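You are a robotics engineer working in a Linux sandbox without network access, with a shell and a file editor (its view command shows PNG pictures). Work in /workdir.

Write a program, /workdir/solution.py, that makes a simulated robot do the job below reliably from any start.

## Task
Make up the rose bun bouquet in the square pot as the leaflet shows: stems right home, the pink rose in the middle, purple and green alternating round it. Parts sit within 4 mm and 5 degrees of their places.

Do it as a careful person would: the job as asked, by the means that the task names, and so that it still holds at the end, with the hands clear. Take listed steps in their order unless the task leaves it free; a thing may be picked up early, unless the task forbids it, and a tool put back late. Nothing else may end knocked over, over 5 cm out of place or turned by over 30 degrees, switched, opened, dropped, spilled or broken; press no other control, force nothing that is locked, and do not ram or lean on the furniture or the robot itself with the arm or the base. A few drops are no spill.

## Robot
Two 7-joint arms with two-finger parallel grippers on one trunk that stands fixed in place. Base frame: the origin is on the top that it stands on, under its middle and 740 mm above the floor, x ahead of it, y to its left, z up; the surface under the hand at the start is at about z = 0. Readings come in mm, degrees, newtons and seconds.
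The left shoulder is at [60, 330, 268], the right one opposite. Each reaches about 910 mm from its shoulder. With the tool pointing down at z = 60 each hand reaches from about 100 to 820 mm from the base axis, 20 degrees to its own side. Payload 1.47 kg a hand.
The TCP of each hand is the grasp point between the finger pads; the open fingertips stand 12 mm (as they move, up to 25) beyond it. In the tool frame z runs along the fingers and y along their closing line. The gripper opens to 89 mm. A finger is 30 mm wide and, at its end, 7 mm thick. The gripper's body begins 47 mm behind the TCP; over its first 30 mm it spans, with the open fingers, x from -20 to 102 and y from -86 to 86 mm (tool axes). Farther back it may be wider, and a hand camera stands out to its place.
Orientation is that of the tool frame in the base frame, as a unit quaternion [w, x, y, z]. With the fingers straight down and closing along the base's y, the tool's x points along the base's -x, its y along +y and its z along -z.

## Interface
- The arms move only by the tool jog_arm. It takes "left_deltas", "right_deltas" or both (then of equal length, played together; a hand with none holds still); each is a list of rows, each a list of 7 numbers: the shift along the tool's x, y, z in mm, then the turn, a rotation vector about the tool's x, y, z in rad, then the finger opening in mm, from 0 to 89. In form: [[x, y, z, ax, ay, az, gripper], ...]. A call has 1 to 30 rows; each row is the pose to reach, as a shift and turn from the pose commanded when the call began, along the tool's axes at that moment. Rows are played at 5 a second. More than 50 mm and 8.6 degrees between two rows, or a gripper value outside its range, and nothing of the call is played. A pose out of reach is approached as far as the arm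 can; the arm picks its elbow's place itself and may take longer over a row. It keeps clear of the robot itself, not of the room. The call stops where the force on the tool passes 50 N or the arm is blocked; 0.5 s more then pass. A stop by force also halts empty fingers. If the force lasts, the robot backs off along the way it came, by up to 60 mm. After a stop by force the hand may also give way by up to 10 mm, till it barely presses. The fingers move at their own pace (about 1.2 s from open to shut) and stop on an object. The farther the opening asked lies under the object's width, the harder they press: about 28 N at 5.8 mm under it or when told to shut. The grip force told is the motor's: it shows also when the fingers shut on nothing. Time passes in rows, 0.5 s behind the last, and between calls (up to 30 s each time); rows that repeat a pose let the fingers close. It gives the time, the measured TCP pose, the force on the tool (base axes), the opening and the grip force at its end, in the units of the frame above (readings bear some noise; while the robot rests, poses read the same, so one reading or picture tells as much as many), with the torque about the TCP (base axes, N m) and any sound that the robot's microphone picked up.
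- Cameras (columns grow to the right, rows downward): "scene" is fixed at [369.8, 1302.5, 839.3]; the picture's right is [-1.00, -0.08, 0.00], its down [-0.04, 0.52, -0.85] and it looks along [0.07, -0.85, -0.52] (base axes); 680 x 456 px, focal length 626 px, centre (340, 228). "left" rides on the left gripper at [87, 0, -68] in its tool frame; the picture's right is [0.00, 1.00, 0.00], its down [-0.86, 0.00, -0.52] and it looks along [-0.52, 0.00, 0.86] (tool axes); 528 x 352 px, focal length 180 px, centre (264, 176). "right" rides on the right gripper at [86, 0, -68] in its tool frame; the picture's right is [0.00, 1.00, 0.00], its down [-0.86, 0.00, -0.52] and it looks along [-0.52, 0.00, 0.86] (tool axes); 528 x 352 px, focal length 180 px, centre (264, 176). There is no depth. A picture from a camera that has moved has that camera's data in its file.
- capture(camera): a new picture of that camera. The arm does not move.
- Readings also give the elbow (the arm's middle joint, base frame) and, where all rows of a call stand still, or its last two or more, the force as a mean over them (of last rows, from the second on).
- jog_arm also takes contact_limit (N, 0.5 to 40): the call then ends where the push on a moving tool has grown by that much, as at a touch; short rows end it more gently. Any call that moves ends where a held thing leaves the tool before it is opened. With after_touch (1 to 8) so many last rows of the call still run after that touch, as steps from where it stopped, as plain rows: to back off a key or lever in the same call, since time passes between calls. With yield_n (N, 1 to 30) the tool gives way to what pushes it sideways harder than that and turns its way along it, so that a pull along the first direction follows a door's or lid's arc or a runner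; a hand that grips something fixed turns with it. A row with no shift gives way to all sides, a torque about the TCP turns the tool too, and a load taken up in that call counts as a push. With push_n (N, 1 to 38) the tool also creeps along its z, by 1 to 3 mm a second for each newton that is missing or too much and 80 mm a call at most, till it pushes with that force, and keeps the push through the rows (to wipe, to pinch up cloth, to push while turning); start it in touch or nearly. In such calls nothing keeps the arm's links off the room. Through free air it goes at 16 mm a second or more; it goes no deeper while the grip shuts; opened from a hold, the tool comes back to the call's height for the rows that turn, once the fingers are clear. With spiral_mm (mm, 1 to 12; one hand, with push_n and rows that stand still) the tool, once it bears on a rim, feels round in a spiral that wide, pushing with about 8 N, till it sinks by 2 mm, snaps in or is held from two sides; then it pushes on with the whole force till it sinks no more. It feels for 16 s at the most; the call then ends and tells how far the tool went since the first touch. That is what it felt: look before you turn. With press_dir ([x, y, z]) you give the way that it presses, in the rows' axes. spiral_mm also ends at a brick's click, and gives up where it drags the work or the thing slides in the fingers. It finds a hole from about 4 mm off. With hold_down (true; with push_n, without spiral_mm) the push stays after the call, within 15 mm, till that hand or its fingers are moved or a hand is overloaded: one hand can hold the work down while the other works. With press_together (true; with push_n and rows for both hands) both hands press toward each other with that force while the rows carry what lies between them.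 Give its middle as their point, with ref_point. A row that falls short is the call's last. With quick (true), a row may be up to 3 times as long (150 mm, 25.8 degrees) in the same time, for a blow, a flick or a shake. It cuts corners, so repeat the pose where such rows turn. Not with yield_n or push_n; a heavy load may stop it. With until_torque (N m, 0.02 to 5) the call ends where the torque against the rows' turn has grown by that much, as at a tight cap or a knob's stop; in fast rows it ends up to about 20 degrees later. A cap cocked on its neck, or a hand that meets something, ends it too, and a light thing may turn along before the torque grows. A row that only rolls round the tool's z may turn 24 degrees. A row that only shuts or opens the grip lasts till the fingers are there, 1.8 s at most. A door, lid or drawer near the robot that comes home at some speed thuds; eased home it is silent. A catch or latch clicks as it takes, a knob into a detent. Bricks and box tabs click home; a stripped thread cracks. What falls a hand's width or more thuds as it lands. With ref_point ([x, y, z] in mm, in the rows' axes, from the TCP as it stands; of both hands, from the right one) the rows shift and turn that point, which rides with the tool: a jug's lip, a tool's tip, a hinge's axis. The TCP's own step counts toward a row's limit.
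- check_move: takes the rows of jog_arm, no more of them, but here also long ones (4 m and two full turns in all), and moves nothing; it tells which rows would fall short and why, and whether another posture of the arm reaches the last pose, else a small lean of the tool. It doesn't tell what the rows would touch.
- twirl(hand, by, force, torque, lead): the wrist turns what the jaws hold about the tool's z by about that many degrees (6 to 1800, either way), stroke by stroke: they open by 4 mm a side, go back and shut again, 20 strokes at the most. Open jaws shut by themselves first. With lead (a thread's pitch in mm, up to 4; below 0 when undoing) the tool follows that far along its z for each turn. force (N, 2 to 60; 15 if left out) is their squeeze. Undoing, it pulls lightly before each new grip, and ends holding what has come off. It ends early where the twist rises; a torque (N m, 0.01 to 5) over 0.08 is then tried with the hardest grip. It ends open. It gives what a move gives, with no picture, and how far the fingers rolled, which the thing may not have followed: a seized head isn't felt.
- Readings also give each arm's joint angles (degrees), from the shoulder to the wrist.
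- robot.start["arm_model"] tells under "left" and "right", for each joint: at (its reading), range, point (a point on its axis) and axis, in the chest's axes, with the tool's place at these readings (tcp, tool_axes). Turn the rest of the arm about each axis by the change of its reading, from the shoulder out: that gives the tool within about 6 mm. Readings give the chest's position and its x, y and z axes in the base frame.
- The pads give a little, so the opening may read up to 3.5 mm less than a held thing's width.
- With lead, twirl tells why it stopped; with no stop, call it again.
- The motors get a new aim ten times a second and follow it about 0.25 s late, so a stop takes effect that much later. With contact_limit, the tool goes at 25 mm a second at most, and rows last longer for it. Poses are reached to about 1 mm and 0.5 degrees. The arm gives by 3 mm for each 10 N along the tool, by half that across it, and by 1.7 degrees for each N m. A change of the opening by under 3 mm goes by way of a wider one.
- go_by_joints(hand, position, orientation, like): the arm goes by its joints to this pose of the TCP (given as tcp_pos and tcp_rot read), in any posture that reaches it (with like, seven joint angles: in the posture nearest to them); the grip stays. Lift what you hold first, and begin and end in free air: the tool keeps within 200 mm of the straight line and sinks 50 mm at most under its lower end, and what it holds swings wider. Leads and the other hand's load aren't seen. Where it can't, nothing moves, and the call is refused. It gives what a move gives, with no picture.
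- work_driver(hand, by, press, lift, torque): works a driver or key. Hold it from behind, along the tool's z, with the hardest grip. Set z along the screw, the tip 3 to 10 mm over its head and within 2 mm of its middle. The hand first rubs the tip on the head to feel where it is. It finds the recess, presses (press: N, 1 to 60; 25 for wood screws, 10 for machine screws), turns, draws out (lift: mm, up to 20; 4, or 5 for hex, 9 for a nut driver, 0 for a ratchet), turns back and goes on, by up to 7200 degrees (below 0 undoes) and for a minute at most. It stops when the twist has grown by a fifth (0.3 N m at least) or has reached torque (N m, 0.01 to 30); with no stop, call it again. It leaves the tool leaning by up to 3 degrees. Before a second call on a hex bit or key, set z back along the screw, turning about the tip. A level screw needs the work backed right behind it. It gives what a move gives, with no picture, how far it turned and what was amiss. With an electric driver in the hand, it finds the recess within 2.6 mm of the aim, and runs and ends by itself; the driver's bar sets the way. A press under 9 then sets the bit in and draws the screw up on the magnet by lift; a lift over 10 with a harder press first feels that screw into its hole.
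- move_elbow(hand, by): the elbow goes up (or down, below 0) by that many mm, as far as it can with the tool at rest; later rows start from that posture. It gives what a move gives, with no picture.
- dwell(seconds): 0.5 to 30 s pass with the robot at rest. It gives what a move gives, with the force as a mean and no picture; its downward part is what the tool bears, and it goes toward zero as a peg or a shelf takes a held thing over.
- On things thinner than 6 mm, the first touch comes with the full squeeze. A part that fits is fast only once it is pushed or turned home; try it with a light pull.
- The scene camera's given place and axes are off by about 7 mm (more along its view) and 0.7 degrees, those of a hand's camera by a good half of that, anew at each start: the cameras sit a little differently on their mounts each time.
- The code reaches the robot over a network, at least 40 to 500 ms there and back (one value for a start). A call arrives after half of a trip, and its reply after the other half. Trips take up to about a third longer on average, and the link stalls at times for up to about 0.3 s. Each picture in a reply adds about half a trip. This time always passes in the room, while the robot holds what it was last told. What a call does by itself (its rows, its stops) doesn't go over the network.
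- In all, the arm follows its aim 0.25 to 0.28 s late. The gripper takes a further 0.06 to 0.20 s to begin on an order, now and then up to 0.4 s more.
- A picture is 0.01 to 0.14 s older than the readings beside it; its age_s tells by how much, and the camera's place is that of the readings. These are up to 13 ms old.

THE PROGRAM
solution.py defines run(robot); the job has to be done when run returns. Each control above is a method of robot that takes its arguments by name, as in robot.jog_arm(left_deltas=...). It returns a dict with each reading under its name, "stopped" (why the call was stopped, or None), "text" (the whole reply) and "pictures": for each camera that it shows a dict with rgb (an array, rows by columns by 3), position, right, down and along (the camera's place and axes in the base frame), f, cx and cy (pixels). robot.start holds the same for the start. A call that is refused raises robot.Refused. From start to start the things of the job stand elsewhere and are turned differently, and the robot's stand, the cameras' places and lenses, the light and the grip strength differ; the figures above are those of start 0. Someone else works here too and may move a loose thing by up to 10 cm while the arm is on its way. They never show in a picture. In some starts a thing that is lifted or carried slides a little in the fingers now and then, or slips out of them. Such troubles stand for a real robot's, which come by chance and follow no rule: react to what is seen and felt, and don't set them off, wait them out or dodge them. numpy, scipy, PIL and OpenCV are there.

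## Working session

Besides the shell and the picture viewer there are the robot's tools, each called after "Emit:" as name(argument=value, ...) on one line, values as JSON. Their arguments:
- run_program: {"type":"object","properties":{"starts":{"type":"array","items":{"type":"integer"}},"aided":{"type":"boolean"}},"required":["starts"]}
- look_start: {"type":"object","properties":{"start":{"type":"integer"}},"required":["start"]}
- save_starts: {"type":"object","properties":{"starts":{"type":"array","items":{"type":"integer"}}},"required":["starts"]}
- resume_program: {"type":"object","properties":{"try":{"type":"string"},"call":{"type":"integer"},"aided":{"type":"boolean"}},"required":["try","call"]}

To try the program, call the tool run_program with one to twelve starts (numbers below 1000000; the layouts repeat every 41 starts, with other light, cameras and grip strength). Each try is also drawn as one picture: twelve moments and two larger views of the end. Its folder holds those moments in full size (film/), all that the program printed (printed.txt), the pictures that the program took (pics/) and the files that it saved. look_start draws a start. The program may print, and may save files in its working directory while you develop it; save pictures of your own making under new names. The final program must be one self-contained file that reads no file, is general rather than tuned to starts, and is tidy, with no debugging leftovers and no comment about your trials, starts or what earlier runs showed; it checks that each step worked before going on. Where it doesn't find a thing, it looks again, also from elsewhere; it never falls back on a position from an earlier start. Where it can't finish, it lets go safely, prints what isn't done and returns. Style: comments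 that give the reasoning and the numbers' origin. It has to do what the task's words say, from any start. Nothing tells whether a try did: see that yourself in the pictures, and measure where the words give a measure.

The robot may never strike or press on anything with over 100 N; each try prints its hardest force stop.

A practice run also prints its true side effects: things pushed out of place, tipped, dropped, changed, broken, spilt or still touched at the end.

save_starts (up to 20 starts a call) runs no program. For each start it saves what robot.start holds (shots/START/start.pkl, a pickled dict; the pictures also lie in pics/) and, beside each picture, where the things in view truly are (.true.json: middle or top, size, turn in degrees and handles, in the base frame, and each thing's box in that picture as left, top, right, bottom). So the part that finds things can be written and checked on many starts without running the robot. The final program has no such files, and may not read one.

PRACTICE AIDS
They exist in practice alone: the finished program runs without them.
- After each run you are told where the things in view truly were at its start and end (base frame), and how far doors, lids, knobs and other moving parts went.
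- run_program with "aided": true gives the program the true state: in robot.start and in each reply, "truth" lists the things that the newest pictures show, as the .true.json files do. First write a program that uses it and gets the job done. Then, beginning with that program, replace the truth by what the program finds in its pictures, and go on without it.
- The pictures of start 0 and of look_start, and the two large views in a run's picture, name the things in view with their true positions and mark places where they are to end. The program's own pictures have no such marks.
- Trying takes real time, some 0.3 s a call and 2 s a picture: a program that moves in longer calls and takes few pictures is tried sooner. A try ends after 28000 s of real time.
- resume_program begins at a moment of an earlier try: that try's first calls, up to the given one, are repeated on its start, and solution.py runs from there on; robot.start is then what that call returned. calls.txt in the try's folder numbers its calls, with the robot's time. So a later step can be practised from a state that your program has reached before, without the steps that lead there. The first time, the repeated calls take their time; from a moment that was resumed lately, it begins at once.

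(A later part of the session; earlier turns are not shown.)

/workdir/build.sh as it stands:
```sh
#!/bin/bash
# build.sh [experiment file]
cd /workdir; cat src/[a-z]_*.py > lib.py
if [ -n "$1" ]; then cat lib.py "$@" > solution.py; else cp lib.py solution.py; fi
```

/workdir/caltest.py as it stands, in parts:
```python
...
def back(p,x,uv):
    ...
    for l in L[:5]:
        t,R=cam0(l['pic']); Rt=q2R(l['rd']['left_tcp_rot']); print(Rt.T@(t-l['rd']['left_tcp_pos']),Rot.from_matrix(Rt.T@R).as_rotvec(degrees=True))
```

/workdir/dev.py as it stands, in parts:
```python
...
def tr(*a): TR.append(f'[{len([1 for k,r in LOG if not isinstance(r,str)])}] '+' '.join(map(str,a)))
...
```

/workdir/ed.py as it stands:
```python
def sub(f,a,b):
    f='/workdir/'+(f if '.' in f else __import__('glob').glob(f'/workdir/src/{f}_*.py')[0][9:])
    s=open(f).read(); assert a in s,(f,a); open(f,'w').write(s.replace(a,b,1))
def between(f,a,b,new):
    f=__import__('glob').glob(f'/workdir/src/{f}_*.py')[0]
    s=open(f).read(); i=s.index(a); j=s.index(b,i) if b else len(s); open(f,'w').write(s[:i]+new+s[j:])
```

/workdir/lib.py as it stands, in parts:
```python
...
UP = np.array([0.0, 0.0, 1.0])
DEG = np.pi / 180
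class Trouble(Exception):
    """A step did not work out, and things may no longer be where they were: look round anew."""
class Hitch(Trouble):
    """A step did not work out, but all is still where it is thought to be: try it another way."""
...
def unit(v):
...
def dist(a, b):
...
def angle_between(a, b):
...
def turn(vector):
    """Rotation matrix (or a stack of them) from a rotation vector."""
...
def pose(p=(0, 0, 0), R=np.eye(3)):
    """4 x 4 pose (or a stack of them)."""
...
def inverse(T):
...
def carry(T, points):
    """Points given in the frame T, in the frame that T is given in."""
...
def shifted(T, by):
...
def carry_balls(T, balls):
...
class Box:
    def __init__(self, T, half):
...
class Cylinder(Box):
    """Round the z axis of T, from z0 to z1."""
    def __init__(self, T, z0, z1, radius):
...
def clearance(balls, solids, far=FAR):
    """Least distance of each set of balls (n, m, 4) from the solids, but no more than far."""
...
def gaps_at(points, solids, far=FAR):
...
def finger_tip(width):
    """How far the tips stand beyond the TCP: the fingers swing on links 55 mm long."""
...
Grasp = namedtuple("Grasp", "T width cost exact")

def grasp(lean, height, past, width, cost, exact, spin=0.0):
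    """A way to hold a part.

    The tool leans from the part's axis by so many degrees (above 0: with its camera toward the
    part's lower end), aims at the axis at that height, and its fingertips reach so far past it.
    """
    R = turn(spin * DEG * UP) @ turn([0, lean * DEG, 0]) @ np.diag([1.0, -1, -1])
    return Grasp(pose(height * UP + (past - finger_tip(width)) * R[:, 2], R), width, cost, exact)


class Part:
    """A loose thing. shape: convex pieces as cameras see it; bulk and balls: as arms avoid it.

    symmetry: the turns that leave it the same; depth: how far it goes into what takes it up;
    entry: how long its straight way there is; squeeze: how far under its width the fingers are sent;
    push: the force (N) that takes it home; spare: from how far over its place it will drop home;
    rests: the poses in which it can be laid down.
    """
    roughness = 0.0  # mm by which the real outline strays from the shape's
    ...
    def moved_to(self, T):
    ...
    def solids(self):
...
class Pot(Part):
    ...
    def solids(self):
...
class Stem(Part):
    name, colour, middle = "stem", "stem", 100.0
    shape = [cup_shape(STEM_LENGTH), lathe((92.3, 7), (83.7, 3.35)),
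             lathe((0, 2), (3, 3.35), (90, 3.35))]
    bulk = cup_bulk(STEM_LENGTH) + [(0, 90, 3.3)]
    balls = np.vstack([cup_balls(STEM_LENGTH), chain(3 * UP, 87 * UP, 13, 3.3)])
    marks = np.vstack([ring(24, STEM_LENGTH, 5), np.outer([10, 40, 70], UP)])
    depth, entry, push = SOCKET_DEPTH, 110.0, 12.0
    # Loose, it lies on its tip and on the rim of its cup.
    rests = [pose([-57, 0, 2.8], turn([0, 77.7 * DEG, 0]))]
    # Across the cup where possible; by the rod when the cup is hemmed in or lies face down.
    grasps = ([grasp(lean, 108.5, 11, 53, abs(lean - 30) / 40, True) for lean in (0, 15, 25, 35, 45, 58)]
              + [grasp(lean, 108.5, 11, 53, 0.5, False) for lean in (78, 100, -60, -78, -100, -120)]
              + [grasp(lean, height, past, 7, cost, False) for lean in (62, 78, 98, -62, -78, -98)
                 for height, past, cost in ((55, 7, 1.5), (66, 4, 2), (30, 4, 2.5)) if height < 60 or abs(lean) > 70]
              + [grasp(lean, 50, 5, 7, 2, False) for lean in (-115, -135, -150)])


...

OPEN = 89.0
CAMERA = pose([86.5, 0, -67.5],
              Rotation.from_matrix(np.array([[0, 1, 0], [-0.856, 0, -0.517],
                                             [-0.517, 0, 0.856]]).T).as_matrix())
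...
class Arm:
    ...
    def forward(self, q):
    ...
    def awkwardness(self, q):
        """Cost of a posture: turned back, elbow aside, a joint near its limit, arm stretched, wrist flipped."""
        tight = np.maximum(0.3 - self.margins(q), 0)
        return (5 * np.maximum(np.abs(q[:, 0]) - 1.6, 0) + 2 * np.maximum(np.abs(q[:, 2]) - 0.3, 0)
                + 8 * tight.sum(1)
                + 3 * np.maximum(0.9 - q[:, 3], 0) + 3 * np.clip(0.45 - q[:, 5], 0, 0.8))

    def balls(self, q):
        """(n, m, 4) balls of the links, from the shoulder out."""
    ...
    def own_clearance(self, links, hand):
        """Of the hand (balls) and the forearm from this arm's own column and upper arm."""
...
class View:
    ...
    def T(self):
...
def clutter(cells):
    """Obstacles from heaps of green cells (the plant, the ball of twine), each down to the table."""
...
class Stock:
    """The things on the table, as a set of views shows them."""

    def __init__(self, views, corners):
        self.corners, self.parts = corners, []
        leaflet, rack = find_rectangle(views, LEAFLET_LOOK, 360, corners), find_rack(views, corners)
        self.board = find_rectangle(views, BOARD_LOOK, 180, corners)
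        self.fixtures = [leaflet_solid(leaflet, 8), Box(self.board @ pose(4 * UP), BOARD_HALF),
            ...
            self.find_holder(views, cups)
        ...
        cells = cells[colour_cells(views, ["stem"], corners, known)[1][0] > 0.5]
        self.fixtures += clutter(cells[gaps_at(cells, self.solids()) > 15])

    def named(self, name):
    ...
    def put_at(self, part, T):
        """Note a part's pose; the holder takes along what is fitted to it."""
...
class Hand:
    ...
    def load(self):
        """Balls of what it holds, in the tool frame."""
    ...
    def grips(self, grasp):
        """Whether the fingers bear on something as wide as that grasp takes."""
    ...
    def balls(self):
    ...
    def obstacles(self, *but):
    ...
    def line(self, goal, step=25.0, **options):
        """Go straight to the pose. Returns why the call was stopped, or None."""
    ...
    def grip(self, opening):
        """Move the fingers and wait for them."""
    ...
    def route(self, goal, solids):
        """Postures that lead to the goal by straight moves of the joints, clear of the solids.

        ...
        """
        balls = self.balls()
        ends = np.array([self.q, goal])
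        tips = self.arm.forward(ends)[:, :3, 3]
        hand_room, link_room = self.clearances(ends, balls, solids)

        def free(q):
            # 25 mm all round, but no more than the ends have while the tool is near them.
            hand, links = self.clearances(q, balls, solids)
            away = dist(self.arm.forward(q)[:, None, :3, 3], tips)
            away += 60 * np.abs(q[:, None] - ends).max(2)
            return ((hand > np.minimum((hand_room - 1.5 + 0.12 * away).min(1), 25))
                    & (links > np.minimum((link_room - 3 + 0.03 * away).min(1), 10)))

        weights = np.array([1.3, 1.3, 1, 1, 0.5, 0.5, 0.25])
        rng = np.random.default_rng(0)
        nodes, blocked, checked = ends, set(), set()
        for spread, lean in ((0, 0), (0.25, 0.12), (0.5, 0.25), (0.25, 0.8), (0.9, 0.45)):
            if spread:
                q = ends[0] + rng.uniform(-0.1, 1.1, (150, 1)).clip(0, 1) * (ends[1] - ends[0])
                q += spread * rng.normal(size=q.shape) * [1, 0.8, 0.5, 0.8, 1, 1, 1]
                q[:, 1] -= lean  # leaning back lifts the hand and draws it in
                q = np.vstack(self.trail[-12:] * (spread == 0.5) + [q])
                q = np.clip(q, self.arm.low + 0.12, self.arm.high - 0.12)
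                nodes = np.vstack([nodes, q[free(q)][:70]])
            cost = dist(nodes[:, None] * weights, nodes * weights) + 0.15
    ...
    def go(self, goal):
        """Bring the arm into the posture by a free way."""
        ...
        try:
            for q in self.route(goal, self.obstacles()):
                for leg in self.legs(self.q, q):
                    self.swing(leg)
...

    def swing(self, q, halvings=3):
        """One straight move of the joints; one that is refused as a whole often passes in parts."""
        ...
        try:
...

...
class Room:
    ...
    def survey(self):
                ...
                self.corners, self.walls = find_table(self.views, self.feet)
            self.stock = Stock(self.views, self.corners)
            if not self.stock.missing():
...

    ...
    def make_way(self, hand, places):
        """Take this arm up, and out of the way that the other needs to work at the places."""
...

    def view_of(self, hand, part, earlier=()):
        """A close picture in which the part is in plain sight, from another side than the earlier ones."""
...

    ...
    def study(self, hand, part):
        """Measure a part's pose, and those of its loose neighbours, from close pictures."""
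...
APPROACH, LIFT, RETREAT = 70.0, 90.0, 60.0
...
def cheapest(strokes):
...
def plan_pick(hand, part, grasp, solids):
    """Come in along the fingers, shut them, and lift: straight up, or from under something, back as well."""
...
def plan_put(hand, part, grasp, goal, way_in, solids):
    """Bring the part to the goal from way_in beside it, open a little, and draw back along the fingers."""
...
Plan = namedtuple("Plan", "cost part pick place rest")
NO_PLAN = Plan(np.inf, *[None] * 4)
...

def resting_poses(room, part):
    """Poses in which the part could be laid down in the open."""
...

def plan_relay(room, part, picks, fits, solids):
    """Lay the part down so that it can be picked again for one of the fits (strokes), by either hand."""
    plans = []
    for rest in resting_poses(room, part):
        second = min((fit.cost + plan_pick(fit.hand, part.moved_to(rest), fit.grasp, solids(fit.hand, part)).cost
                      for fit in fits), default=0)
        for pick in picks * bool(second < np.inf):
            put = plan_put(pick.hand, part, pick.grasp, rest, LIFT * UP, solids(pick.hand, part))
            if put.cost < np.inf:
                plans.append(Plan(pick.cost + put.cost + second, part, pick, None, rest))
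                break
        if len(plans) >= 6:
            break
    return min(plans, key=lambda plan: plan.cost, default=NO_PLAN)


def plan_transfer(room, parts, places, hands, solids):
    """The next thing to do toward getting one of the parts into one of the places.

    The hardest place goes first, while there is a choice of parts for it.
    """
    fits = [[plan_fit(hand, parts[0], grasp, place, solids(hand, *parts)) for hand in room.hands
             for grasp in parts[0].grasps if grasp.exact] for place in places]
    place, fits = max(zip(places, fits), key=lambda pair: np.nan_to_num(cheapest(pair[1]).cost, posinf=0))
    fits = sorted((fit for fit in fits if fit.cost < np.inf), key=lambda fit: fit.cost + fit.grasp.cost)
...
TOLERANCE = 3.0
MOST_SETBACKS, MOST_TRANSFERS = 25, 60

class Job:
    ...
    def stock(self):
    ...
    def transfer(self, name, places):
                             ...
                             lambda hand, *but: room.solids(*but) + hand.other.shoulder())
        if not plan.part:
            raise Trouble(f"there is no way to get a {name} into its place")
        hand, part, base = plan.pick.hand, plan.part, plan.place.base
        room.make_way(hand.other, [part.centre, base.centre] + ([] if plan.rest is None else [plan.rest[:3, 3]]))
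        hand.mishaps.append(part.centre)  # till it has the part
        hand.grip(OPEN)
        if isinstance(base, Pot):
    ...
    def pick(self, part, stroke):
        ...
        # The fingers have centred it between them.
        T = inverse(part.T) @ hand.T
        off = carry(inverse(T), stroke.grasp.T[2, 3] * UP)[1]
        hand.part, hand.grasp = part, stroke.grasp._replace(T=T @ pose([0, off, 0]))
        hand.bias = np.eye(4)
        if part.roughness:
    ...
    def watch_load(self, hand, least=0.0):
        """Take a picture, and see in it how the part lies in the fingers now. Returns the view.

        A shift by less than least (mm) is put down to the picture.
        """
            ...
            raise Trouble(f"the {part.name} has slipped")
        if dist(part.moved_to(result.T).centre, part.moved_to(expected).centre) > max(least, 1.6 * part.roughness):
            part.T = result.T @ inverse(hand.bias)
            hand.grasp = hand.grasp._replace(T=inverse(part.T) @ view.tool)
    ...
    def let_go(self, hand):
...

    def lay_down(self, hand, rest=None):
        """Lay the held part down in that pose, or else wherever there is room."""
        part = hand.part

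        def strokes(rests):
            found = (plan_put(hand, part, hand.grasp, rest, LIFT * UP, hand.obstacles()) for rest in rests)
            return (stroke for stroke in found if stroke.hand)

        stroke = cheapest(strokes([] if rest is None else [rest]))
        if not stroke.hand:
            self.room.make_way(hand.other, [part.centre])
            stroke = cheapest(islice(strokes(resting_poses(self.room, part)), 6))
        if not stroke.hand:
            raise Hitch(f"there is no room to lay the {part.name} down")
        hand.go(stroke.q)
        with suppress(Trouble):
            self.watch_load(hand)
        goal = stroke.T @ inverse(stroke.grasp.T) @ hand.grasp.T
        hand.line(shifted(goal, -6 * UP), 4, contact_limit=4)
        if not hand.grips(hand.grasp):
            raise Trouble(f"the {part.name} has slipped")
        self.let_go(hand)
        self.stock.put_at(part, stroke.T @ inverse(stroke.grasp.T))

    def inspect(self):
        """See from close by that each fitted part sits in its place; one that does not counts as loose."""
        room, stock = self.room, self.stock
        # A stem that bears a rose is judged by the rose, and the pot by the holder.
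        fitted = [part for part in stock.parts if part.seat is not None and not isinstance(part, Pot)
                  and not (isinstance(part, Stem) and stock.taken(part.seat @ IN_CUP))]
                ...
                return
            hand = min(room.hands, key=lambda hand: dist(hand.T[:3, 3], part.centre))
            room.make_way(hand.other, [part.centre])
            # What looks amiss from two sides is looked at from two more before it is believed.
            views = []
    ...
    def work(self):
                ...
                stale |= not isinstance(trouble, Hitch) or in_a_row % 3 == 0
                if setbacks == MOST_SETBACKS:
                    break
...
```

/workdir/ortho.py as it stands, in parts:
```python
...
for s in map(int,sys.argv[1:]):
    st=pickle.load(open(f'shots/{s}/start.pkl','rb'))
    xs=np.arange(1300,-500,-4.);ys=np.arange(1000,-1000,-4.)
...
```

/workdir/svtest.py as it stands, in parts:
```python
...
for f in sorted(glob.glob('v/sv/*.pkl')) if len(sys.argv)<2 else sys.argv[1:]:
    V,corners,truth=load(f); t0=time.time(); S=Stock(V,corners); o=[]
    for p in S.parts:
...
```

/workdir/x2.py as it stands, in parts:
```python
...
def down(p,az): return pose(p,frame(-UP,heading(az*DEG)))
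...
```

View /workdir/v/a.png

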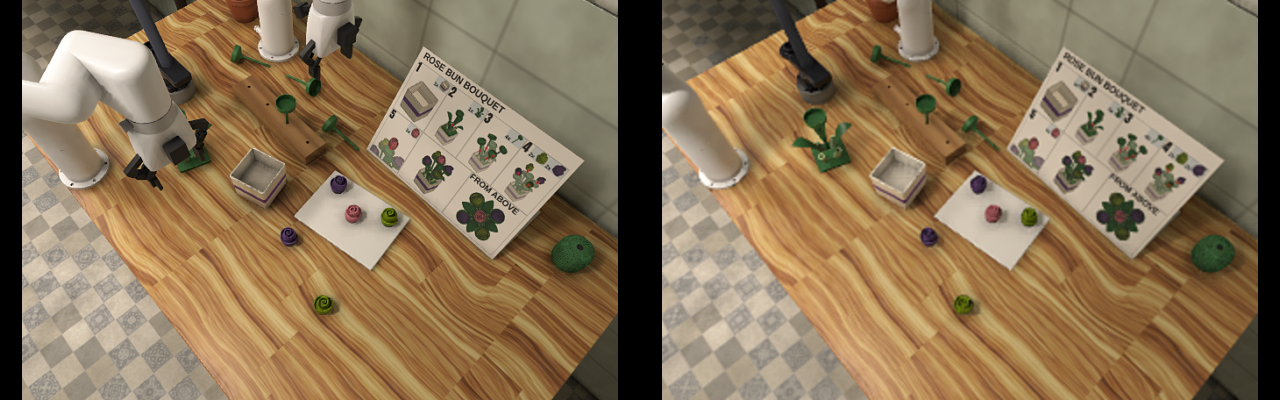

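```bash
cd /workdir; python3 - <<'E'
from ed import *
# route: thresholds per touched solid
between('h','        balls = self.balls()\n        ends','        weights = np.array','''        balls = self.balls()
        ends = np.array([self.q, goal])
        tips = self.arm.forward(ends)[:, :3, 3]
        # What the arm seems to touch at either end is reckoned apart, or that would excuse other touches.
        body = np.concatenate([self.arm.balls(ends), carry_balls(self.arm.forward(ends), balls)], 1)
        touched = [solid for solid in solids if clearance(body, [solid]).min() < 3]
        groups = [[solid] for solid in touched] + [[solid for solid in solids if solid not in touched]]

        def room(q):
            links, hand = self.arm.balls(q), carry_balls(self.arm.forward(q), balls)
            return (np.array([clearance(hand, group) for group in groups]),
                    np.array([clearance(links, group) for group in groups] + [self.arm.own_clearance(links, hand)]))

        hand_room, link_room = (gaps[:, None] for gaps in room(ends))

        def free(q):
            # 25 mm round the hand and 10 round the links, but no more than the ends have while near them.
            hand, links = room(q)
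            away = dist(self.arm.forward(q)[:, None, :3, 3], tips)
            away += 60 * np.abs(q[:, None] - ends).max(2)
            return ((hand > np.minimum((hand_room - 1.5 + 0.12 * away).min(2), 25)).all(0)
                    & (links > np.minimum((link_room - 3 + 0.03 * away).min(2), 10)).all(0))

''')
sub('h','''                q[:, 1] -= lean  # leaning back lifts the hand and draws it in
''','''                q[:, 1] = np.maximum(q[:, 1] - lean, -MOST_LEAN)  # leaning back lifts the hand and draws it in
''')
between('h','        try:\n            for q in self.route','    def swing','''        try:
            for _ in range(4):
                way = self.route(goal, self.obstacles())
                legs = [leg for a, b in zip([self.q, *way], way) for leg in self.legs(a, b)]
                # The robot has the last word on its elbow; where that ends up elsewhere, the way is planned anew.
                for leg in legs[:-1]:
                    self.swing(leg)
                    if np.ptp(self.arm.balls(np.array([leg, self.q])), axis=0).max() > 20:
                        break
                else:
                    return self.swing(goal)
            raise Hitch(f"the {self.name} arm does not keep to its way")
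        except Hitch:
            self.shunned.append(goal)
            raise

''')
sub('d','''OPEN = 89.0
''','''OPEN = 89.0
MOST_LEAN = 50 * DEG  # further back than this, go_by_joints swings the elbow aside of its own accord
''')
sub('d','''turned back, elbow aside, a joint near its limit, arm stretched, wrist flipped."""''','''turned or leant back, elbow aside, a joint near its limit, arm stretched, wrist flipped."""''')
sub('d','''                + 8 * tight.sum(1)
''','''                + 20 * np.maximum(-q[:, 1] - 0.85 * MOST_LEAN, 0) + 8 * tight.sum(1)
''')
# phantom clutter at the shoulders
sub('g','def __init__(self, views, corners):','def __init__(self, views, corners, feet):')
sub('g','''        self.fixtures += clutter(cells[gaps_at(cells, self.solids()) > 15])
''','''        # What is seen from one side only is smeared along the line of sight, but nothing stands where a shoulder sweeps.
        shoulders = [Cylinder(pose(foot), 185, 450, 160) for foot in feet]
        self.fixtures += clutter(cells[gaps_at(cells, self.solids() + shoulders) > 15])
''')
sub('j','Stock(self.views, self.corners)','Stock(self.views, self.corners, self.feet)')
sub('svtest.py','Stock(V,corners)','Stock(V,corners,np.array([[60,330,0],[60,-330,0.]]))')
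# pinch grasp
between('c','def grasp(','class Part:','''def grasp(lean, height, past, width, cost, exact, spin=0.0, roll=0.0):
    """A way to hold a part.

    The tool leans from the part's axis by so many degrees (above 0: with its camera toward the
    part's lower end), aims at the axis at that height, and its fingertips reach so far past it.
    It is turned round the part's axis by spin, and round its own by roll.
    """
    R = turn(spin * DEG * UP) @ turn([0, lean * DEG, 0]) @ np.diag([1.0, -1, -1]) @ turn(roll * DEG * UP)
    return Grasp(pose(height * UP + (past - finger_tip(width)) * R[:, 2], R), width, cost, exact)


''')
sub('c','''              + [grasp(lean, 50, 5, 7, 2, False) for lean in (-115, -135, -150)])''','''              + [grasp(lean, 50, 5, 7, 2, False) for lean in (-115, -135, -150)]
              + [grasp(78, 102.4, -17, 17, 2.5, False, roll=roll) for roll in (90, -90)])''')
sub('c','''    # Across the cup where possible; by the rod when the cup is hemmed in or lies face down.''','''    # Across the cup where possible; by the rod when the cup is hemmed in or lies face down; and where
    # both lie against something, by the top of the cup, between its rim and its back.''')
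sub('m','''        T = inverse(part.T) @ hand.T
        off = carry(inverse(T), stroke.grasp.T[2, 3] * UP)[1]
        hand.part, hand.grasp = part, stroke.grasp._replace(T=T @ pose([0, off, 0]))
''','''        off = carry(inverse(hand.T), stroke.T[:3, 3])[1]
        hand.part, hand.grasp = part, stroke.grasp._replace(T=inverse(part.T) @ hand.T @ pose([0, off, 0]))
''')
sub('m','''        if dist(part.moved_to(result.T).centre, part.moved_to(expected).centre) > max(least, 1.6 * part.roughness):
''','''        shift = max(dist(part.moved_to(result.T).centre, part.moved_to(expected).centre),
                    part.middle * angle_between(result.T[:3, 2], expected[:3, 2]))
        if shift > max(least, 1.6 * part.roughness):
''')
sub('m','''        A shift by less than least (mm) is put down to the picture.''','''        A shift, or a swing of its lower end, by less than least (mm) is put down to the picture.''')
# lay-downs
sub('k','''def resting_poses(''','''def plan_lay(hand, part, grasp, rest, solids, short=5.0):
    """Laying down ends by touch, so the plan may stop short by that much."""
    return plan_put(hand, part, grasp, shifted(rest, short * UP), LIFT * UP, solids)


def resting_poses(''')
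between('k','def plan_relay','def plan_transfer','''def plan_relay(room, part, picks, fits, solids):
    """Lay the part down so that it can be picked again for one of the fits (strokes), by either hand.

    Failing that, it is laid anywhere in the open, from where a second such move will do it.
    """
    plans, makeshift = [], NO_PLAN
    for rest in resting_poses(room, part):
        second = min(fit.cost + plan_pick(fit.hand, part.moved_to(rest), fit.grasp, solids(fit.hand, part)).cost
                     for fit in fits)
        for pick in picks * bool(second < np.inf or not makeshift.part):
            put = plan_lay(pick.hand, part, pick.grasp, rest, solids(pick.hand, part))
            if put.hand:
                plan = Plan(pick.cost + put.cost + min(second, 40), part, pick, None, rest)
                if second < np.inf:
                    plans.append(plan)
                else:
                    makeshift = plan
                break
        if len(plans) >= 6:
            break
    return min(plans, key=lambda plan: plan.cost, default=makeshift)


''')
between('m','    def lay_down','    def inspect','''    def lay_down(self, hand, rest=None):
        """Lay the held part down in that pose, or else wherever there is room."""
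        part = hand.part

        def strokes(rests, short):
            found = (plan_lay(hand, part, hand.grasp, rest, hand.obstacles(), short) for rest in rests)
            return (stroke for stroke in found if stroke.hand)

        # If the fingers reach lower than the part, they touch down first and it drops the last bit.
        for short in (5, 15, 30):
            stroke = cheapest(strokes([] if rest is None else [rest], short))
            if not stroke.hand:
                self.room.make_way(hand.other, [part.centre])
                stroke = cheapest(islice(strokes(resting_poses(self.room, part), short), 6))
            if stroke.hand:
                break
        else:
            raise Hitch(f"there is no room to lay the {part.name} down")
        hand.go(stroke.q)
        with suppress(Trouble):
            self.watch_load(hand)
        rest = shifted(stroke.T @ inverse(stroke.grasp.T), -short * UP)
        hand.line(shifted(rest @ hand.grasp.T, -6 * UP), 4, contact_limit=4)
        if not hand.grips(hand.grasp):
            raise Trouble(f"the {part.name} has slipped")
        self.let_go(hand)
        self.stock.put_at(part, rest)

''')
sub('m','''        if not plan.part:
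            raise Trouble(f"there is no way to get a {name} into its place")
''','''        if not plan.part:
            # From afar, a part may seem more hemmed in than it is.
            for part in parts:
                room.study(room.free_hand(part), part)
            raise Hitch(f"there is no way to get a {name} into its place")
''')
sub('m','''            hand = min(room.hands, key=lambda hand: dist(hand.T[:3, 3], part.centre))
            room.make_way(hand.other, [part.centre])
''','''            hand = room.free_hand(part)
''')
sub('j','''    def view_of(''','''    def free_hand(self, part):
        """The hand that is best placed to look at the part; the other makes way for it."""
        hand = min(self.hands, key=lambda hand: dist(hand.T[:3, 3], part.centre)
                   + 3 * max(dist(hand.arm.foot, part.centre) - 650, 0))
        self.make_way(hand.other, [part.centre])
        return hand

    def view_of(''')
sub('m','if setbacks == MOST_SETBACKS:','if setbacks == MOST_SETBACKS or in_a_row == MOST_IN_A_ROW:')
sub('m','MOST_SETBACKS, MOST_TRANSFERS = 25, 60','MOST_SETBACKS, MOST_IN_A_ROW, MOST_TRANSFERS = 30, 12, 70')
E
./build.sh; python3 /tmp/r2.py | grep -v "'inf', 'inf'"
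```

```text
rack [656.3 324.7  20. ] [72.5 68.8  0. ]
[579.7 175.4  24.2] [-57.8 -78.7  21.6] in rack frame cup [-166.   -57.     5.9] tip [-62.3 -38.3 -17.4]
   0/17 h111 18.8 Box 9 [np.True_, np.False_] ['4.9', 'inf']
   0/17 h111 22.8 Box 9 [np.False_, np.False_] ['4.9', 'inf']
[790.2 458.7  24.3] [-61.1  76.3  21. ] in rack frame cup [190.   12.8   6. ] tip [181.1 -92.4 -16.7]
   0/17 h111 27.1 Box 9 [np.False_, np.False_] ['7.2', 'inf']
   0/17 h111 27.1 Box 9 [np.False_, np.False_] ['5.4', 'inf']
```

```bash
cd /workdir; for r in runs/016_* runs/017_*; do echo $r $(grep -c '\] pick' $r/trace.txt 2>/dev/null) picks; grep -h 'PRINT Setback' $r/trace.txt 2>/dev/null | cut -c1-90 | uniq -f2 -c | head -12; done
```

```text
runs/016_start1 12 picks
      1 [332] PRINT Setback: the left hand cannot get a look at the purple rose.
runs/016_start2 14 picks
      1 [181] PRINT Setback: there is no way to get a stem into its place.
      1 [438] PRINT Setback: the pink rose has slipped.
      1 [439] PRINT Setback: the right hand has lost its load.
runs/016_start26 12 picks
      1 [347] PRINT Setback: the right hand fell short (stopped in row 8 (right hand): the held th
      1 [348] PRINT Setback: the right hand has lost its load.
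runs/016_start3 12 picks
runs/017_start10 12 picks
      1 [268] PRINT Setback: the green rose has shifted.
      1 [279] PRINT Setback: the green rose is not where it was.
runs/017_start11 picks
runs/017_start12 7 picks
      1 [117] PRINT Setback: the left hand fell short (stopped in row 8 (left hand): the held thin
      1 [118] PRINT Setback: the left hand has lost its load.
      1 [177] PRINT Setback: the left arm was stopped: stopped (left hand): the held thing left th
      1 [178] PRINT Setback: the left hand has lost its load.
     21 [306] PRINT Setback: there is no way to get a stem into its place.
runs/017_start13 14 picks
runs/017_start14 11 picks
runs/017_start15 4 picks
     17 [160] PRINT Setback: there is no way to get a stem into its place.
      1 [1073] PRINT Setback: seen from close by, the left hand cannot take the stem.
      4 [1111] PRINT Setback: there is no way to get a stem into its place.
      1 [1418] PRINT Setback: seen from close by, the right hand cannot take the stem.
      2 [1418] PRINT Setback: there is no way to get a stem into its place.
runs/017_start4 9 picks
      1 [184] PRINT Setback: the stem does not go into its place.
      1 [276] PRINT Setback: the stem has slipped.
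      1 [277] PRINT Setback: the left hand has lost its load.
      1 [368] PRINT Setback: the stem has slipped.
      1 [369] PRINT Setback: the left hand has lost its load.
     20 [457] PRINT Setback: there is no room to lay the stem down.
runs/017_start5 11 picks
      1 [77] PRINT Setback: the left arm was stopped: stopped (left hand): the arm was blocked; th
runs/017_start6 15 picks
      1 [124] PRINT Setback: the left arm was stopped: stopped (left hand): the held thing left th
      1 [125] PRINT Setback: the left hand has lost its load.
      1 [384] PRINT Setback: the purple rose has slipped.
      1 [385] PRINT Setback: the left hand has lost its load.
runs/017_start7 14 picks
      1 [199] PRINT Setback: the stem has shifted.
      1 [204] PRINT Setback: the stem is not where it was.
      1 [403] PRINT Setback: the right hand cannot get a look at the purple rose.
runs/017_start8 14 picks
      1 [191] PRINT Setback: the stem has shifted.
      1 [196] PRINT Setback: the stem is not where it was.
      1 [289] PRINT Setback: the left arm was stopped: stopped (left hand): the held thing left th
      1 [290] PRINT Setback: the left hand has lost its load.
runs/017_start9 picks
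```

```bash
cd /workdir; python3 - <<'E'
import pickle
ids={s:tuple(pickle.load(open(f'shots/{s}/start.pkl','rb'))['left_tcp_pos']) for s in range(30)}
open('ids.py','w').write('IDS='+repr(ids)+'''
def which(robot): return min(IDS,key=lambda s:dist(IDS[s],robot.start['left_tcp_pos']))
''')
E
cat > x7.py <<'E'
class Done(Exception): pass
MODE={}
_J=Job.__init__
def J_(self,robot): _J(self,robot); MODE['s']=which(robot); tr('start',MODE['s'])
Job.__init__=J_
_tf=Job.transfer
def tf(self,name,places):
    s=MODE['s']
    if s==15:
        room=self.room
        for c in ([579.7,175.4,24],[790.2,458.7,24]):
            part=min(self.stock.named('stem'),key=lambda p:dist(p.centre,c)); hand=room.hands[0]
            room.make_way(hand.other,[part.centre]); hand.grip(OPEN); room.study(hand,part)
            st=cheapest(plan_pick(hand,part,g,hand.obstacles(part)) for g in part.grasps[-2:])
            self.pick(part,st); self.lay_down(hand); room.study(hand,part)
        raise Done
    if name!='holder': raise Done
    return _tf(self,name,places)
Job.transfer=tf
_jf=Job.fit
def jf(self,hand,place):
    if 'dropped' not in MODE:
        MODE['dropped']=1
        a={16:0,17:25,18:45}[MODE['s']]*DEG
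        T=hand.T; hand.line(pose(T[:3,3]+20*UP,turn(a*unit([1,0.3,0]))@T[:3,:3]))
        o=hand.opening; hand.grip(OPEN); hand.opening=o
        raise Trouble('dropped for the test')
    return _jf(self,hand,place)
Job.fit=jf
E
./build.sh dev.py ids.py x7.py
```

```text
(no output)
```

Emit:
run_program(starts=[15,16,17,18], aided=true)

```text
start 15: the program ran to its end; ended at 201 s after 94 calls; force stops 0; side effects: none; picture: runs/018_start15/film.png
truly, at the start (base frame, mm): square gift pot middle [396.0, 127.0, 44.0], turned -1.0 degrees; stem holder middle [289.0, 323.0, 82.0], turned 29.0 degrees; pink steamed rose middle [256.0, -26.0, 29.0], turned -131.0 degrees; cupped stem middle [816.0, 427.0, 15.0], turned -140.0 degrees; purple steamed rose middle [253.0, 86.0, 29.0], turned 140.0 degrees; cupped stem middle [756.0, 351.0, 35.0], turned -35.0 degrees; green steamed rose middle [171.0, -52.0, 29.0], turned -61.0 degrees; cupped stem middle [667.0, 94.0, 15.0], turned 122.0 degrees; purple steamed rose middle [340.0, -1.0, 29.0], turned 9.0 degrees; cupped stem middle [604.0, 209.0, 15.0], turned -37.0 degrees; green steamed rose middle [241.0, -114.0, 29.0], turned 79.0 degrees; leaflet middle [463.0, -273.0, 133.0], turned -137.0 degrees; bun board middle [256.0, -26.0, 4.0], turned -131.0 degrees
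truly, at the end (base frame, mm): square gift pot middle [396.0, 127.0, 44.0], turned -1.0 degrees; stem holder middle [289.0, 323.0, 82.0], turned 29.0 degrees; pink steamed rose middle [256.0, -26.0, 29.0], turned -131.0 degrees; cupped stem middle [431.0, 435.0, 15.0], turned -127.0 degrees; purple steamed rose middle [253.0, 86.0, 29.0], turned 140.0 degrees; cupped stem middle [756.0, 351.0, 35.0], turned -35.0 degrees; green steamed rose middle [171.0, -52.0, 29.0], turned -61.0 degrees; cupped stem middle [667.0, 94.0, 15.0], turned 122.0 degrees; purple steamed rose middle [340.0, -1.0, 29.0], turned 9.0 degrees; cupped stem middle [558.0, 662.0, 15.0], turned 21.0 degrees; green steamed rose middle [241.0, -114.0, 29.0], turned 79.0 degrees; stem rack middle [655.0, 326.0, 20.0], turned -138.0 degrees; leaflet middle [463.0, -273.0, 133.0], turned -137.0 degrees
Traceback (most recent call last):
  File "solution.py", line 2292, in run
    try: _run(Rec(robot))
         ~~~~^^^^^^^^^^^^
  File "solution.py", line 2232, in run
    done = job.work()
  File "solution.py", line 2198, in work
    self.transfer(*step)
    ~~~~~~~~~~~~~^^^^^^^
  File "solution.py", line 2314, in tf
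    raise Done
<run_path>.Done

cpu 28

start 16: the program ran to its end; ended at 352 s after 177 calls; force stops 0; side effects: none; picture: runs/018_start16/film.png
truly, at the start (base frame, mm): square gift pot middle [482.0, 196.0, 44.0], turned 36.0 degrees; stem holder middle [611.0, 378.0, 82.0], turned -45.0 degrees; pink steamed rose middle [367.0, -15.0, 29.0], turned -122.0 degrees; cupped stem middle [854.0, 507.0, 15.0], turned -172.0 degrees; purple steamed rose middle [366.0, 74.0, 29.0], turned -122.0 degrees; cupped stem middle [815.0, 316.0, 15.0], turned -29.0 degrees; green steamed rose middle [245.0, -19.0, 25.0], turned 154.0 degrees; cupped stem middle [716.0, 225.0, 35.0], turned 176.0 degrees; purple steamed rose middle [489.0, -13.0, 25.0], turned -25.0 degrees; cupped stem middle [650.0, 84.0, 15.0], turned -52.0 degrees; green steamed rose middle [367.0, -103.0, 29.0], turned 88.0 degrees; leaflet middle [509.0, -232.0, 133.0], turned -137.0 degrees; bun board middle [367.0, -15.0, 4.0], turned -122.0 degrees; ball of twine middle [296.0, -437.0, 35.0], turned -135.0 degrees
truly, at the end (base frame, mm): square gift pot middle [482.0, 196.0, 44.0], turned 36.0 degrees; stem holder middle [481.0, 196.0, 128.0], turned -54.0 degrees; pink steamed rose middle [367.0, -15.0, 29.0], turned -122.0 degrees; cupped stem middle [854.0, 507.0, 15.0], turned -172.0 degrees; purple steamed rose middle [366.0, 74.0, 29.0], turned -122.0 degrees; cupped stem middle [815.0, 316.0, 15.0], turned -29.0 degrees; green steamed rose middle [245.0, -19.0, 25.0], turned 154.0 degrees; cupped stem middle [716.0, 225.0, 35.0], turned 176.0 degrees; purple steamed rose middle [489.0, -13.0, 25.0], turned -25.0 degrees; cupped stem middle [650.0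, 84.0, 15.0], turned -52.0 degrees; green steamed rose middle [367.0, -103.0, 29.0], turned 88.0 degrees; leaflet middle [509.0, -232.0, 133.0], turned -137.0 degrees; stem rack middle [720.0, 298.0, 20.0], turned -135.0 degrees; bun board middle [367.0, -15.0, 4.0], turned -122.0 degrees; ball of twine middle [296.0, -437.0, 35.0], turned -135.0 degrees
[110] Setback: dropped for the test.
[111] Setback: the left hand has lost its load.
Traceback (most recent call last):
  File "solution.py", line 2292, in run
    try: _run(Rec(robot))
         ~~~~^^^^^^^^^^^^
  File "solution.py", line 2232, in run
    done = job.work()
  File "solution.py", line 2198, in work
    self.transfer(*step)
    ~~~~~~~~~~~~~^^^^^^^
  File "solution.py", line 2315, in tf
    if name!='holder': raise Done
                       ^^^^^^^^^^
<run_path>.Done

cpu 101

start 17: the program ran to its end; ended at 1246 s after 677 calls; force stops 0; side effects: none; picture: runs/018_start17/film.png
truly, at the start (base frame, mm): square gift pot middle [232.0, 331.0, 44.0], turned -68.0 degrees; stem holder middle [209.0, 584.0, 82.0], turned -91.0 degrees; pink steamed rose middle [211.0, 100.0, 29.0], turned -106.0 degrees; cupped stem middle [453.0, 738.0, 15.0], turned -135.0 degrees; purple steamed rose middle [125.0, 151.0, 26.0], turned 173.0 degrees; cupped stem middle [513.0, 547.0, 17.0], turned 174.0 degrees; green steamed rose middle [156.0, 34.0, 29.0], turned 142.0 degrees; cupped stem middle [512.0, 442.0, 15.0], turned 178.0 degrees; purple steamed rose middle [321.0, 133.0, 26.0], turned 149.0 degrees; cupped stem middle [387.0, 365.0, 15.0], turned -38.0 degrees; green steamed rose middle [236.0, 15.0, 29.0], turned 104.0 degrees; leaflet middle [555.0, 42.0, 133.0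], turned -97.0 degrees; bun board middle [211.0, 100.0, 4.0], turned -106.0 degrees; stem rack middle [348.0, 570.0, 20.0], turned -90.0 degrees
truly, at the end (base frame, mm): square gift pot middle [232.0, 331.0, 44.0], turned -68.0 degrees; stem holder middle [124.0, 666.0, 82.0], turned -8.0 degrees; pink steamed rose middle [211.0, 100.0, 29.0], turned -106.0 degrees; cupped stem middle [453.0, 738.0, 15.0], turned -135.0 degrees; purple steamed rose middle [125.0, 151.0, 26.0], turned 173.0 degrees; cupped stem middle [513.0, 547.0, 17.0], turned 174.0 degrees; green steamed rose middle [156.0, 34.0, 29.0], turned 142.0 degrees; cupped stem middle [512.0, 442.0, 15.0], turned 178.0 degrees; purple steamed rose middle [321.0, 133.0, 26.0], turned 149.0 degrees; cupped stem middle [387.0, 365.0, 15.0], turned -38.0 degrees; green steamed rose middle [236.0, 15.0, 29.0], turned 104.0 degrees; ball of twine middle [568.0, -250.0, 35.0], turned -90.0 degrees; leaflet middle [555.0, 42.0, 133.0], turned -97.0 degrees; bun board middle [211.0, 100.0, 4.0], turned -106.0 degrees
[66] Setback: dropped for the test.
[67] Setback: the left hand has lost its load.
[133] Setback: the holder has slipped.
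[183] Setback: the pot is not where it was.
[227] Setback: the pot is not where it was.
[311] Setback: the holder has slipped.
[396] Setback: the holder has slipped.
[447] Setback: the pot is not where it was.
[489] Setback: the pot is not where it was.
[568] Setback: the holder has slipped.
[628] Setback: the pot is not where it was.
[673] Setback: the pot is not where it was.
[677] Not done: 1 x holder, 4 x stem, 2 x green rose, 2 x purple rose, 1 x pink rose.
cpu 171

start 18: the program ran to its end; ended at 400 s after 189 calls; force stops 0; side effects: none; picture: runs/018_start18/film.png
truly, at the start (base frame, mm): square gift pot middle [373.0, 229.0, 44.0], turned 106.0 degrees; stem holder middle [196.0, 8.0, 82.0], turned -29.0 degrees; pink steamed rose middle [500.0, 488.0, 29.0], turned 49.0 degrees; cupped stem middle [13.0, 207.0, 15.0], turned -70.0 degrees; purple steamed rose middle [620.0, 300.0, 21.0], turned 173.0 degrees; cupped stem middle [102.0, 158.0, 66.0], turned 47.0 degrees; green steamed rose middle [587.0, 524.0, 29.0], turned 162.0 degrees; cupped stem middle [155.0, 437.0, 15.0], turned 147.0 degrees; purple steamed rose middle [415.0, 463.0, 29.0], turned -171.0 degrees; cupped stem middle [219.0, 282.0, 66.0], turned 47.0 degrees; green steamed rose middle [514.0, 576.0, 29.0], turned -101.0 degrees; leaflet middle [369.0, 715.0, 133.0], turned 38.0 degrees; bun board middle [500.0, 488.0, 4.0], turned 49.0 degrees; stem rack middle [131.0, 191.0, 20.0], turned 47.0 degrees
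truly, at the end (base frame, mm): square gift pot middle [373.0, 229.0, 44.0], turned 106.0 degrees; stem holder middle [373.0, 230.0, 128.0], turned 16.0 degrees; pink steamed rose middle [500.0, 488.0, 29.0], turned 49.0 degrees; cupped stem middle [13.0, 207.0, 15.0], turned -70.0 degrees; purple steamed rose middle [620.0, 300.0, 21.0], turned 173.0 degrees; cupped stem middle [102.0, 158.0, 66.0], turned 47.0 degrees; green steamed rose middle [587.0, 524.0, 29.0], turned 162.0 degrees; cupped stem middle [155.0, 437.0, 15.0], turned 147.0 degrees; purple steamed rose middle [415.0, 463.0, 29.0], turned -171.0 degrees; cupped stem middle [219.0, 282.0, 66.0], turned 47.0 degrees; green steamed rose middle [514.0, 576.0, 29.0], turned -101.0 degrees; leaflet middle [369.0, 715.0, 133.0], turned 38.0 degrees; stem rack middle [131.0, 191.0, 20.0], turned 47.0 degrees; bun board middle [500.0, 488.0, 4.0], turned 49.0 degrees
[60] Setback: dropped for the test.
[61] Setback: the right hand has lost its load.
[119] Setback: the holder has slipped.
Traceback (most recent call last):
  File "solution.py", line 2292, in run
    try: _run(Rec(robot))
         ~~~~^^^^^^^^^^^^
  File "solution.py", line 2232, in run
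    done = job.work()
  File "solution.py", line 2198, in work
    self.transfer(*step)
    ~~~~~~~~~~~~~^^^^^^^
  File "solution.py", line 2315, in tf
    if name!='holder': raise Done
                       ^^^^^^^^^^
<run_path>.Done

cpu 70
```

```bash
cd /workdir; for s in 15 16; do echo == $s; grep -v '  pic' runs/018_start$s/trace.txt | cut -c1-200 | grep -v '^ \|^Trace'; done
```

```text
== 15
[0] start 15
[46] survey -> 18 views, walls 2, missing [] hol[289. 323.  95.] pot[396. 127.  50.] ste[703. 115.  25.] ste[742. 382.  59.] ste[580. 175.  24.] ste[791. 458.  24.] gre[ 241. -113.   27.] gre[172. -52
[46] inspect 
[53]     fit stem 2 A 0.92/374 moved [ 0.4 -0.5  0.1] 5.3 err [ 0.5 -0.6  0.1] tilt 77.1/78
[53] pick 
[56]     fit stem 1 S 0.89/142 moved [ 0.1  0.3 -0. ] 0.5 err [ 0.2 -0.1  0.1] tilt 77.1/78
[57]    jog_arm left [589.9, 165.7, 64.5] F [-0.3, -0.3, -0.4] w 34.7 0.0 
[58]     fit stem 1 S 0.80/197 moved [ 0.2  0.2 -0. ] 0.4 err [ 0.5 -0.2  0.2] tilt 77.3/78
[61]     fit stem 1 H 0.71/184 moved [-2.8  0.7 -2. ] 5.8 err [-0.4  0.2 -1.1] tilt 71.6/72
[61] lay_down 
[63]     fit stem 1 H 0.78/197 moved [1.  0.  0.5] 1.3 err [-0.4  0.  -0.4] tilt 77.6/78
[64]    jog_arm left [584.9, 622.7, 67.3] F [-0.7, -0.4, 1.8] w 15.0 27.4 ['stopped in row 26 (left hand): touch']
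[70]     fit stem 2 A 0.87/388 moved [-0.3 -1.7  0.1] 0.4 err [ 0.6  0.1 -0.1] tilt 77.5/78
[76]     fit stem 2 A 0.90/331 moved [ 0.3  0.9 -0.1] 2.8 err [ 0.7 -0.3  0.2] tilt 77.4/78
[76]     fit stem 2 S 0.67/113 moved [-0.8  0.5 -0. ] 1.5 err [ 0.4 -0.  -0.1] tilt 55.0/55
[76] pick 
[80]     fit stem 1 S 0.98/143 moved [ 0.1 -0.2 -0. ] 0.1 err [ 0.7 -0.5  0.2] tilt 77.4/78
[81]    jog_arm left [784.0, 455.8, 66.6] F [0.1, 0.0, 0.2] w 34.8 0.0 
[82]     fit stem 1 S 0.84/196 moved [ 0.3 -0.3 -0. ] 0.1 err [ 0.8 -0.7  0.2] tilt 77.4/78
[85]     fit stem 1 H 0.81/187 moved [-1.3  0.8 -1.9] 4.9 err [ 0.4  0.  -1.1] tilt 72.0/72
[85] lay_down 
[87]     fit stem 1 H 0.85/155 moved [-0.   0.3  0.3] 0.4 err [ 0.5 -0.7 -0.2] tilt 77.5/77
[88]    jog_arm left [417.3, 486.5, 63.2] F [-1.6, -0.5, 0.7] w 15.2 27.9 ['stopped in row 26 (left hand): touch']
[94]     fit stem 2 A 0.84/389 moved [-4.6 -3.6  0. ] 6.2 err [ 0.3  0.3 -0.2] tilt 77.3/78
[94] Traceback (most recent call last):
<run_path>.Done
== 16
[0] start 16
[44]     fit stem 4 A 0.12/112 moved [-2.1 -5.8 -0.8] 2.2 err [ 239.5 -105.4   65.7] tilt 2.2/78
[44]     fit stem 2 A 0.08/61 moved [ 0.3 -2.1  0.5] 1.6 err [ 268.  -110.2   48.4] tilt 13.8/78
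[44]     fit stem 2 A 0.31/65 moved [0.1 9.2 1.7] 9.4 err [277.7 -63.9  69.5] tilt 39.4/78
[44]     fit stem 2 A 0.06/65 moved [-0.9 -1.9 -1.8] 8.3 err [ 282.1 -111.    50.2] tilt 8.3/78
[44]     fit stem 2 A 0.11/53 moved [ 0.7 -0.3  1. ] 4.7 err [ 312.8 -100.    47.4] tilt 26.2/78
[44]     fit stem 2 A 0.20/46 moved [-0.1  0.5 -0.3] 5.0 err [ 314.3 -116.9   59.4] tilt 51.3/78
[44]     fit stem 1 A 0.44/27 moved [-0.4 -3.9 -0.9] 2.1 err [429.8 -90.8  30.4] tilt 46.1/78
[44]     fit stem 1 A 0.32/31 moved [ 1.2 -1.4  2.2] 0.7 err [415.8 -95.7  41.8] tilt 58.5/78
[44]     fit stem 2 A 0.24/37 moved [-0.6  0.9 -1.1] 1.5 err [ 393.9 -140.4   26.2] tilt 55.2/78
[44]     fit stem 2 A 0.11/37 moved [-1.2 -6.2 -1.4] 5.8 err [ 382.3 -121.5   38.7] tilt 59.2/78
[44]     fit stem 2 A 0.29/58 moved [-0.9  5.1 -1. ] 2.5 err [340.3 -58.1  30.6] tilt 37.9/78
[44]     fit stem 2 A 0.24/90 moved [-1.6  0.3 -2.2] 0.9 err [335.2 -98.1  50.8] tilt 69.5/78
[44]     fit stem 1 A 0.21/43 moved [1.4 0.2 2.1] 3.4 err [401.  -63.7  55.5] tilt 176.6/78
[44]     fit stem 1 A 0.40/20 moved [-0.6  5.7 -1. ] 2.4 err [443.  -59.2  -1.5] tilt 77.5/78
[44]     fit stem 1 A 0.35/20 moved [-0.6  1.6 -1. ] 3.9 err [447.3 -56.7  -0.9] tilt 71.9/78
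[44]     fit stem 0 A 0.00/0 moved [0. 0. 0.] 0.0 err [375.2 -63.3   7.6] tilt 105.0/78
[68]     fit stem 4 A 0.07/128 moved [ 0.3 -1.8 -0.3] 2.6 err [280.  -94.7  51.8] tilt 9.4/78
[68]     fit stem 3 A 0.19/106 moved [-1.4  2.9 -2.1] 6.7 err [350.4 -61.6  54.7] tilt 6.7/78
[68]     fit stem 2 A 0.26/97 moved [0.4 4.4 1.6] 3.0 err [376.  -47.2  50.1] tilt 16.6/78
[68]     fit stem 3 A 0.26/61 moved [ 1.1 -0.4  2.2] 3.6 err [389.8 -50.6  71.6] tilt 50.7/78
[68]     fit stem 2 A 0.24/37 moved [-0.7  0.9 -1.2] 1.7 err [ 393.7 -140.7   26.1] tilt 55.2/78
[68]     fit stem 2 A 0.00/71 moved [0. 0. 0.] 0.0 err [389.3 -75.1  47. ] tilt 74.4/78
[88]     fit stem 4 A 0.07/123 moved [-0.2 -1.7 -0.2] 0.7 err [278.3 -93.9  51.7] tilt 7.8/78
[88]     fit stem 3 A 0.18/106 moved [-0.9  2.7 -1.1] 7.9 err [351.6 -62.3  55.8] tilt 7.9/78
[88]     fit stem 2 A 0.23/98 moved [0.4 4.1 1.9] 3.6 err [376.3 -47.1  50.5] tilt 17.0/78
[88]     fit stem 3 A 0.25/61 moved [ 1.  -0.5  2.2] 3.7 err [389.8 -50.7  71.5] tilt 50.6/78
[88]     fit stem 2 A 0.24/37 moved [-0.6  1.  -1.1] 1.1 err [ 394.  -139.9   26.1] tilt 55.3/78
[88]     fit stem 2 A 0.00/71 moved [0. 0. 0.] 0.0 err [389.3 -75.1  47. ] tilt 74.4/78
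[88] survey -> 34 views, walls 2, missing ['stem'] hol[611. 377.  95.] pot[482. 196.  50.] ste[618.  57.  24.] ste[698. 255.  59.] ste[848. 547.  24.] gre[ 366. -103.   27.] gre[245. -22.  23.] pur[36
[88] inspect 
[88] plan_transfer -> holder [610.6 377.3  94.9] cost 4.6 left -0/53 open 71 direct 1.0s
[95]     fit pot 2 S 0.81/564 moved [ 0.5 -0.3 -0. ] 0.2 err [ 0.3 -0.7 -0.4] tilt 0.2/0
[100]     fit holder 2 S 0.92/591 moved [ 0.4 -0.1  0.2] 0.1 err [-0.  -0.8 -0.2] tilt 0.1/0
[100] plan_transfer -> holder [611.  377.2  95. ] cost 6.6 left -0/53 open 71 direct 1.0s
[100] pick 
[103]     fit holder 1 S 0.95/226 moved [-0.1  0.1  0. ] 0.1 err [-0.1 -0.7 -0.3] tilt 0.1/0
[104]    jog_arm left [610.7, 377.7, 167.6] F [-0.4, -1.3, 0.0] w 70.8 0.0 
[105]     fit holder 1 S 0.95/350 moved [-0.2  0.2  0.3] 0.1 err [-0.2 -0.6 -0. ] tilt 0.1/0
[108]     fit holder 1 H 0.85/337 moved [0.1 0.4 0.5] 0.1 err [-0.1  0.   0.7] tilt 0.1/0
[110]    jog_arm left [610.8, 378.0, 276.8] F [-0.4, 0.9, 0.6] w 89.0 0.1 ['heard: thud']
[110] PRINT Setback: dropped for the test.
[111] PRINT Setback: the left hand has lost its load.
[146]     fit stem 4 A 0.78/236 moved [ 0.1 -1.1 -0.1] 0.6 err [-0.8 -1.  -0.3] tilt 77.8/78
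[146]     fit stem 4 A 0.78/238 moved [ 0.6 -1.1 -4.9] 5.7 err [-0.9 -1.  -0.1] tilt 77.9/78
[146]     fit stem 4 A 0.78/237 moved [ 1.3 -0.9 -1. ] 14.6 err [-1.  -1.  -0.1] tilt 78.1/78
[146] survey -> 14 views, walls 2, missing [] hol[610. 378.  95.] pot[482. 196.  50.] ste[617.  57.  24.] ste[847. 547.  24.] ste[698. 255.  59.] ste[789. 283.  24.] gre[ 366. -103.   27.] gre[245. -2
[146] inspect 
[146] plan_transfer -> holder [610.3 377.5  94.9] cost 4.6 left -0/53 open 71 direct 1.1s
[152]     fit pot 2 S 0.80/506 moved [ 0.5 -0.7 -0. ] 0.4 err [-0.  -0.6 -0.5] tilt 0.2/0
[156]     fit holder 2 S 0.91/639 moved [0.3 0.1 0.4] 0.2 err [-0.4 -0.4 -0. ] tilt 0.2/0
[156] plan_transfer -> holder [610.6 377.6  95. ] cost 6.6 left -0/53 open 71 direct 1.0s
[156] pick 
[159]     fit holder 1 S 0.93/226 moved [-0.3 -0.  -0. ] 0.1 err [-0.7 -0.4 -0.3] tilt 0.0/0
[160]    jog_arm left [610.5, 378.0, 166.5] F [0.4, -0.6, 0.1] w 70.5 0.1 
[161]     fit holder 1 S 0.91/348 moved [-0.3 -0.4  0.2] 0.2 err [-0.6 -0.7 -0.1] tilt 0.1/0
[164]     fit holder 1 H 0.89/359 moved [ 0.2 -0.2  0.3] 0.2 err [ 0.2 -0.3  0.9] tilt 0.1/0
[164] fit 
[166]     fit holder 1 H 0.84/360 moved [ 0.6 -0.5 -0.1] 0.7 err [-0.5 -0.2  0.6] tilt 0.7/1
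[166]     fit pot 1 S 0.78/59 moved [-0.4  0.8 -0. ] 0.1 err [-0.5  0.2 -0.5] tilt 0.0/0
[166] insert 
[168]    jog_arm left [481.9, 195.5, 265.4] F [0.2, 0.5, -1.5] w 53.4 27.6 
[169]     fit holder 1 H 0.85/360 moved [-0.2  0.2  0.2] 0.4 err [-0.3 -0.   0.8] tilt 0.3/0
[169]     fit pot 1 S 0.60/57 moved [-0.1  0.7  0. ] 0.6 err [-0.1  0.1 -0.5] tilt 0.0/0
[171]    jog_arm left [481.8, 196.2, 213.3] F [0.3, 0.4, 0.0] w 53.4 28.0 ['stopped in row 19 (left hand): touch']
[173] inspect 
[177]     fit holder 2 S 0.98/498 moved [-0.6  0.   0. ] 0.5 err [ 0.4 -0.6 -0.3] tilt 0.0/0
[177]     fit holder 2 A 0.98/499 moved [ 0. -0.  0.] 0.1 err [ 0.4 -0.6 -0.3] tilt 0.1/0
[177] Traceback (most recent call last):
<run_path>.Done
```

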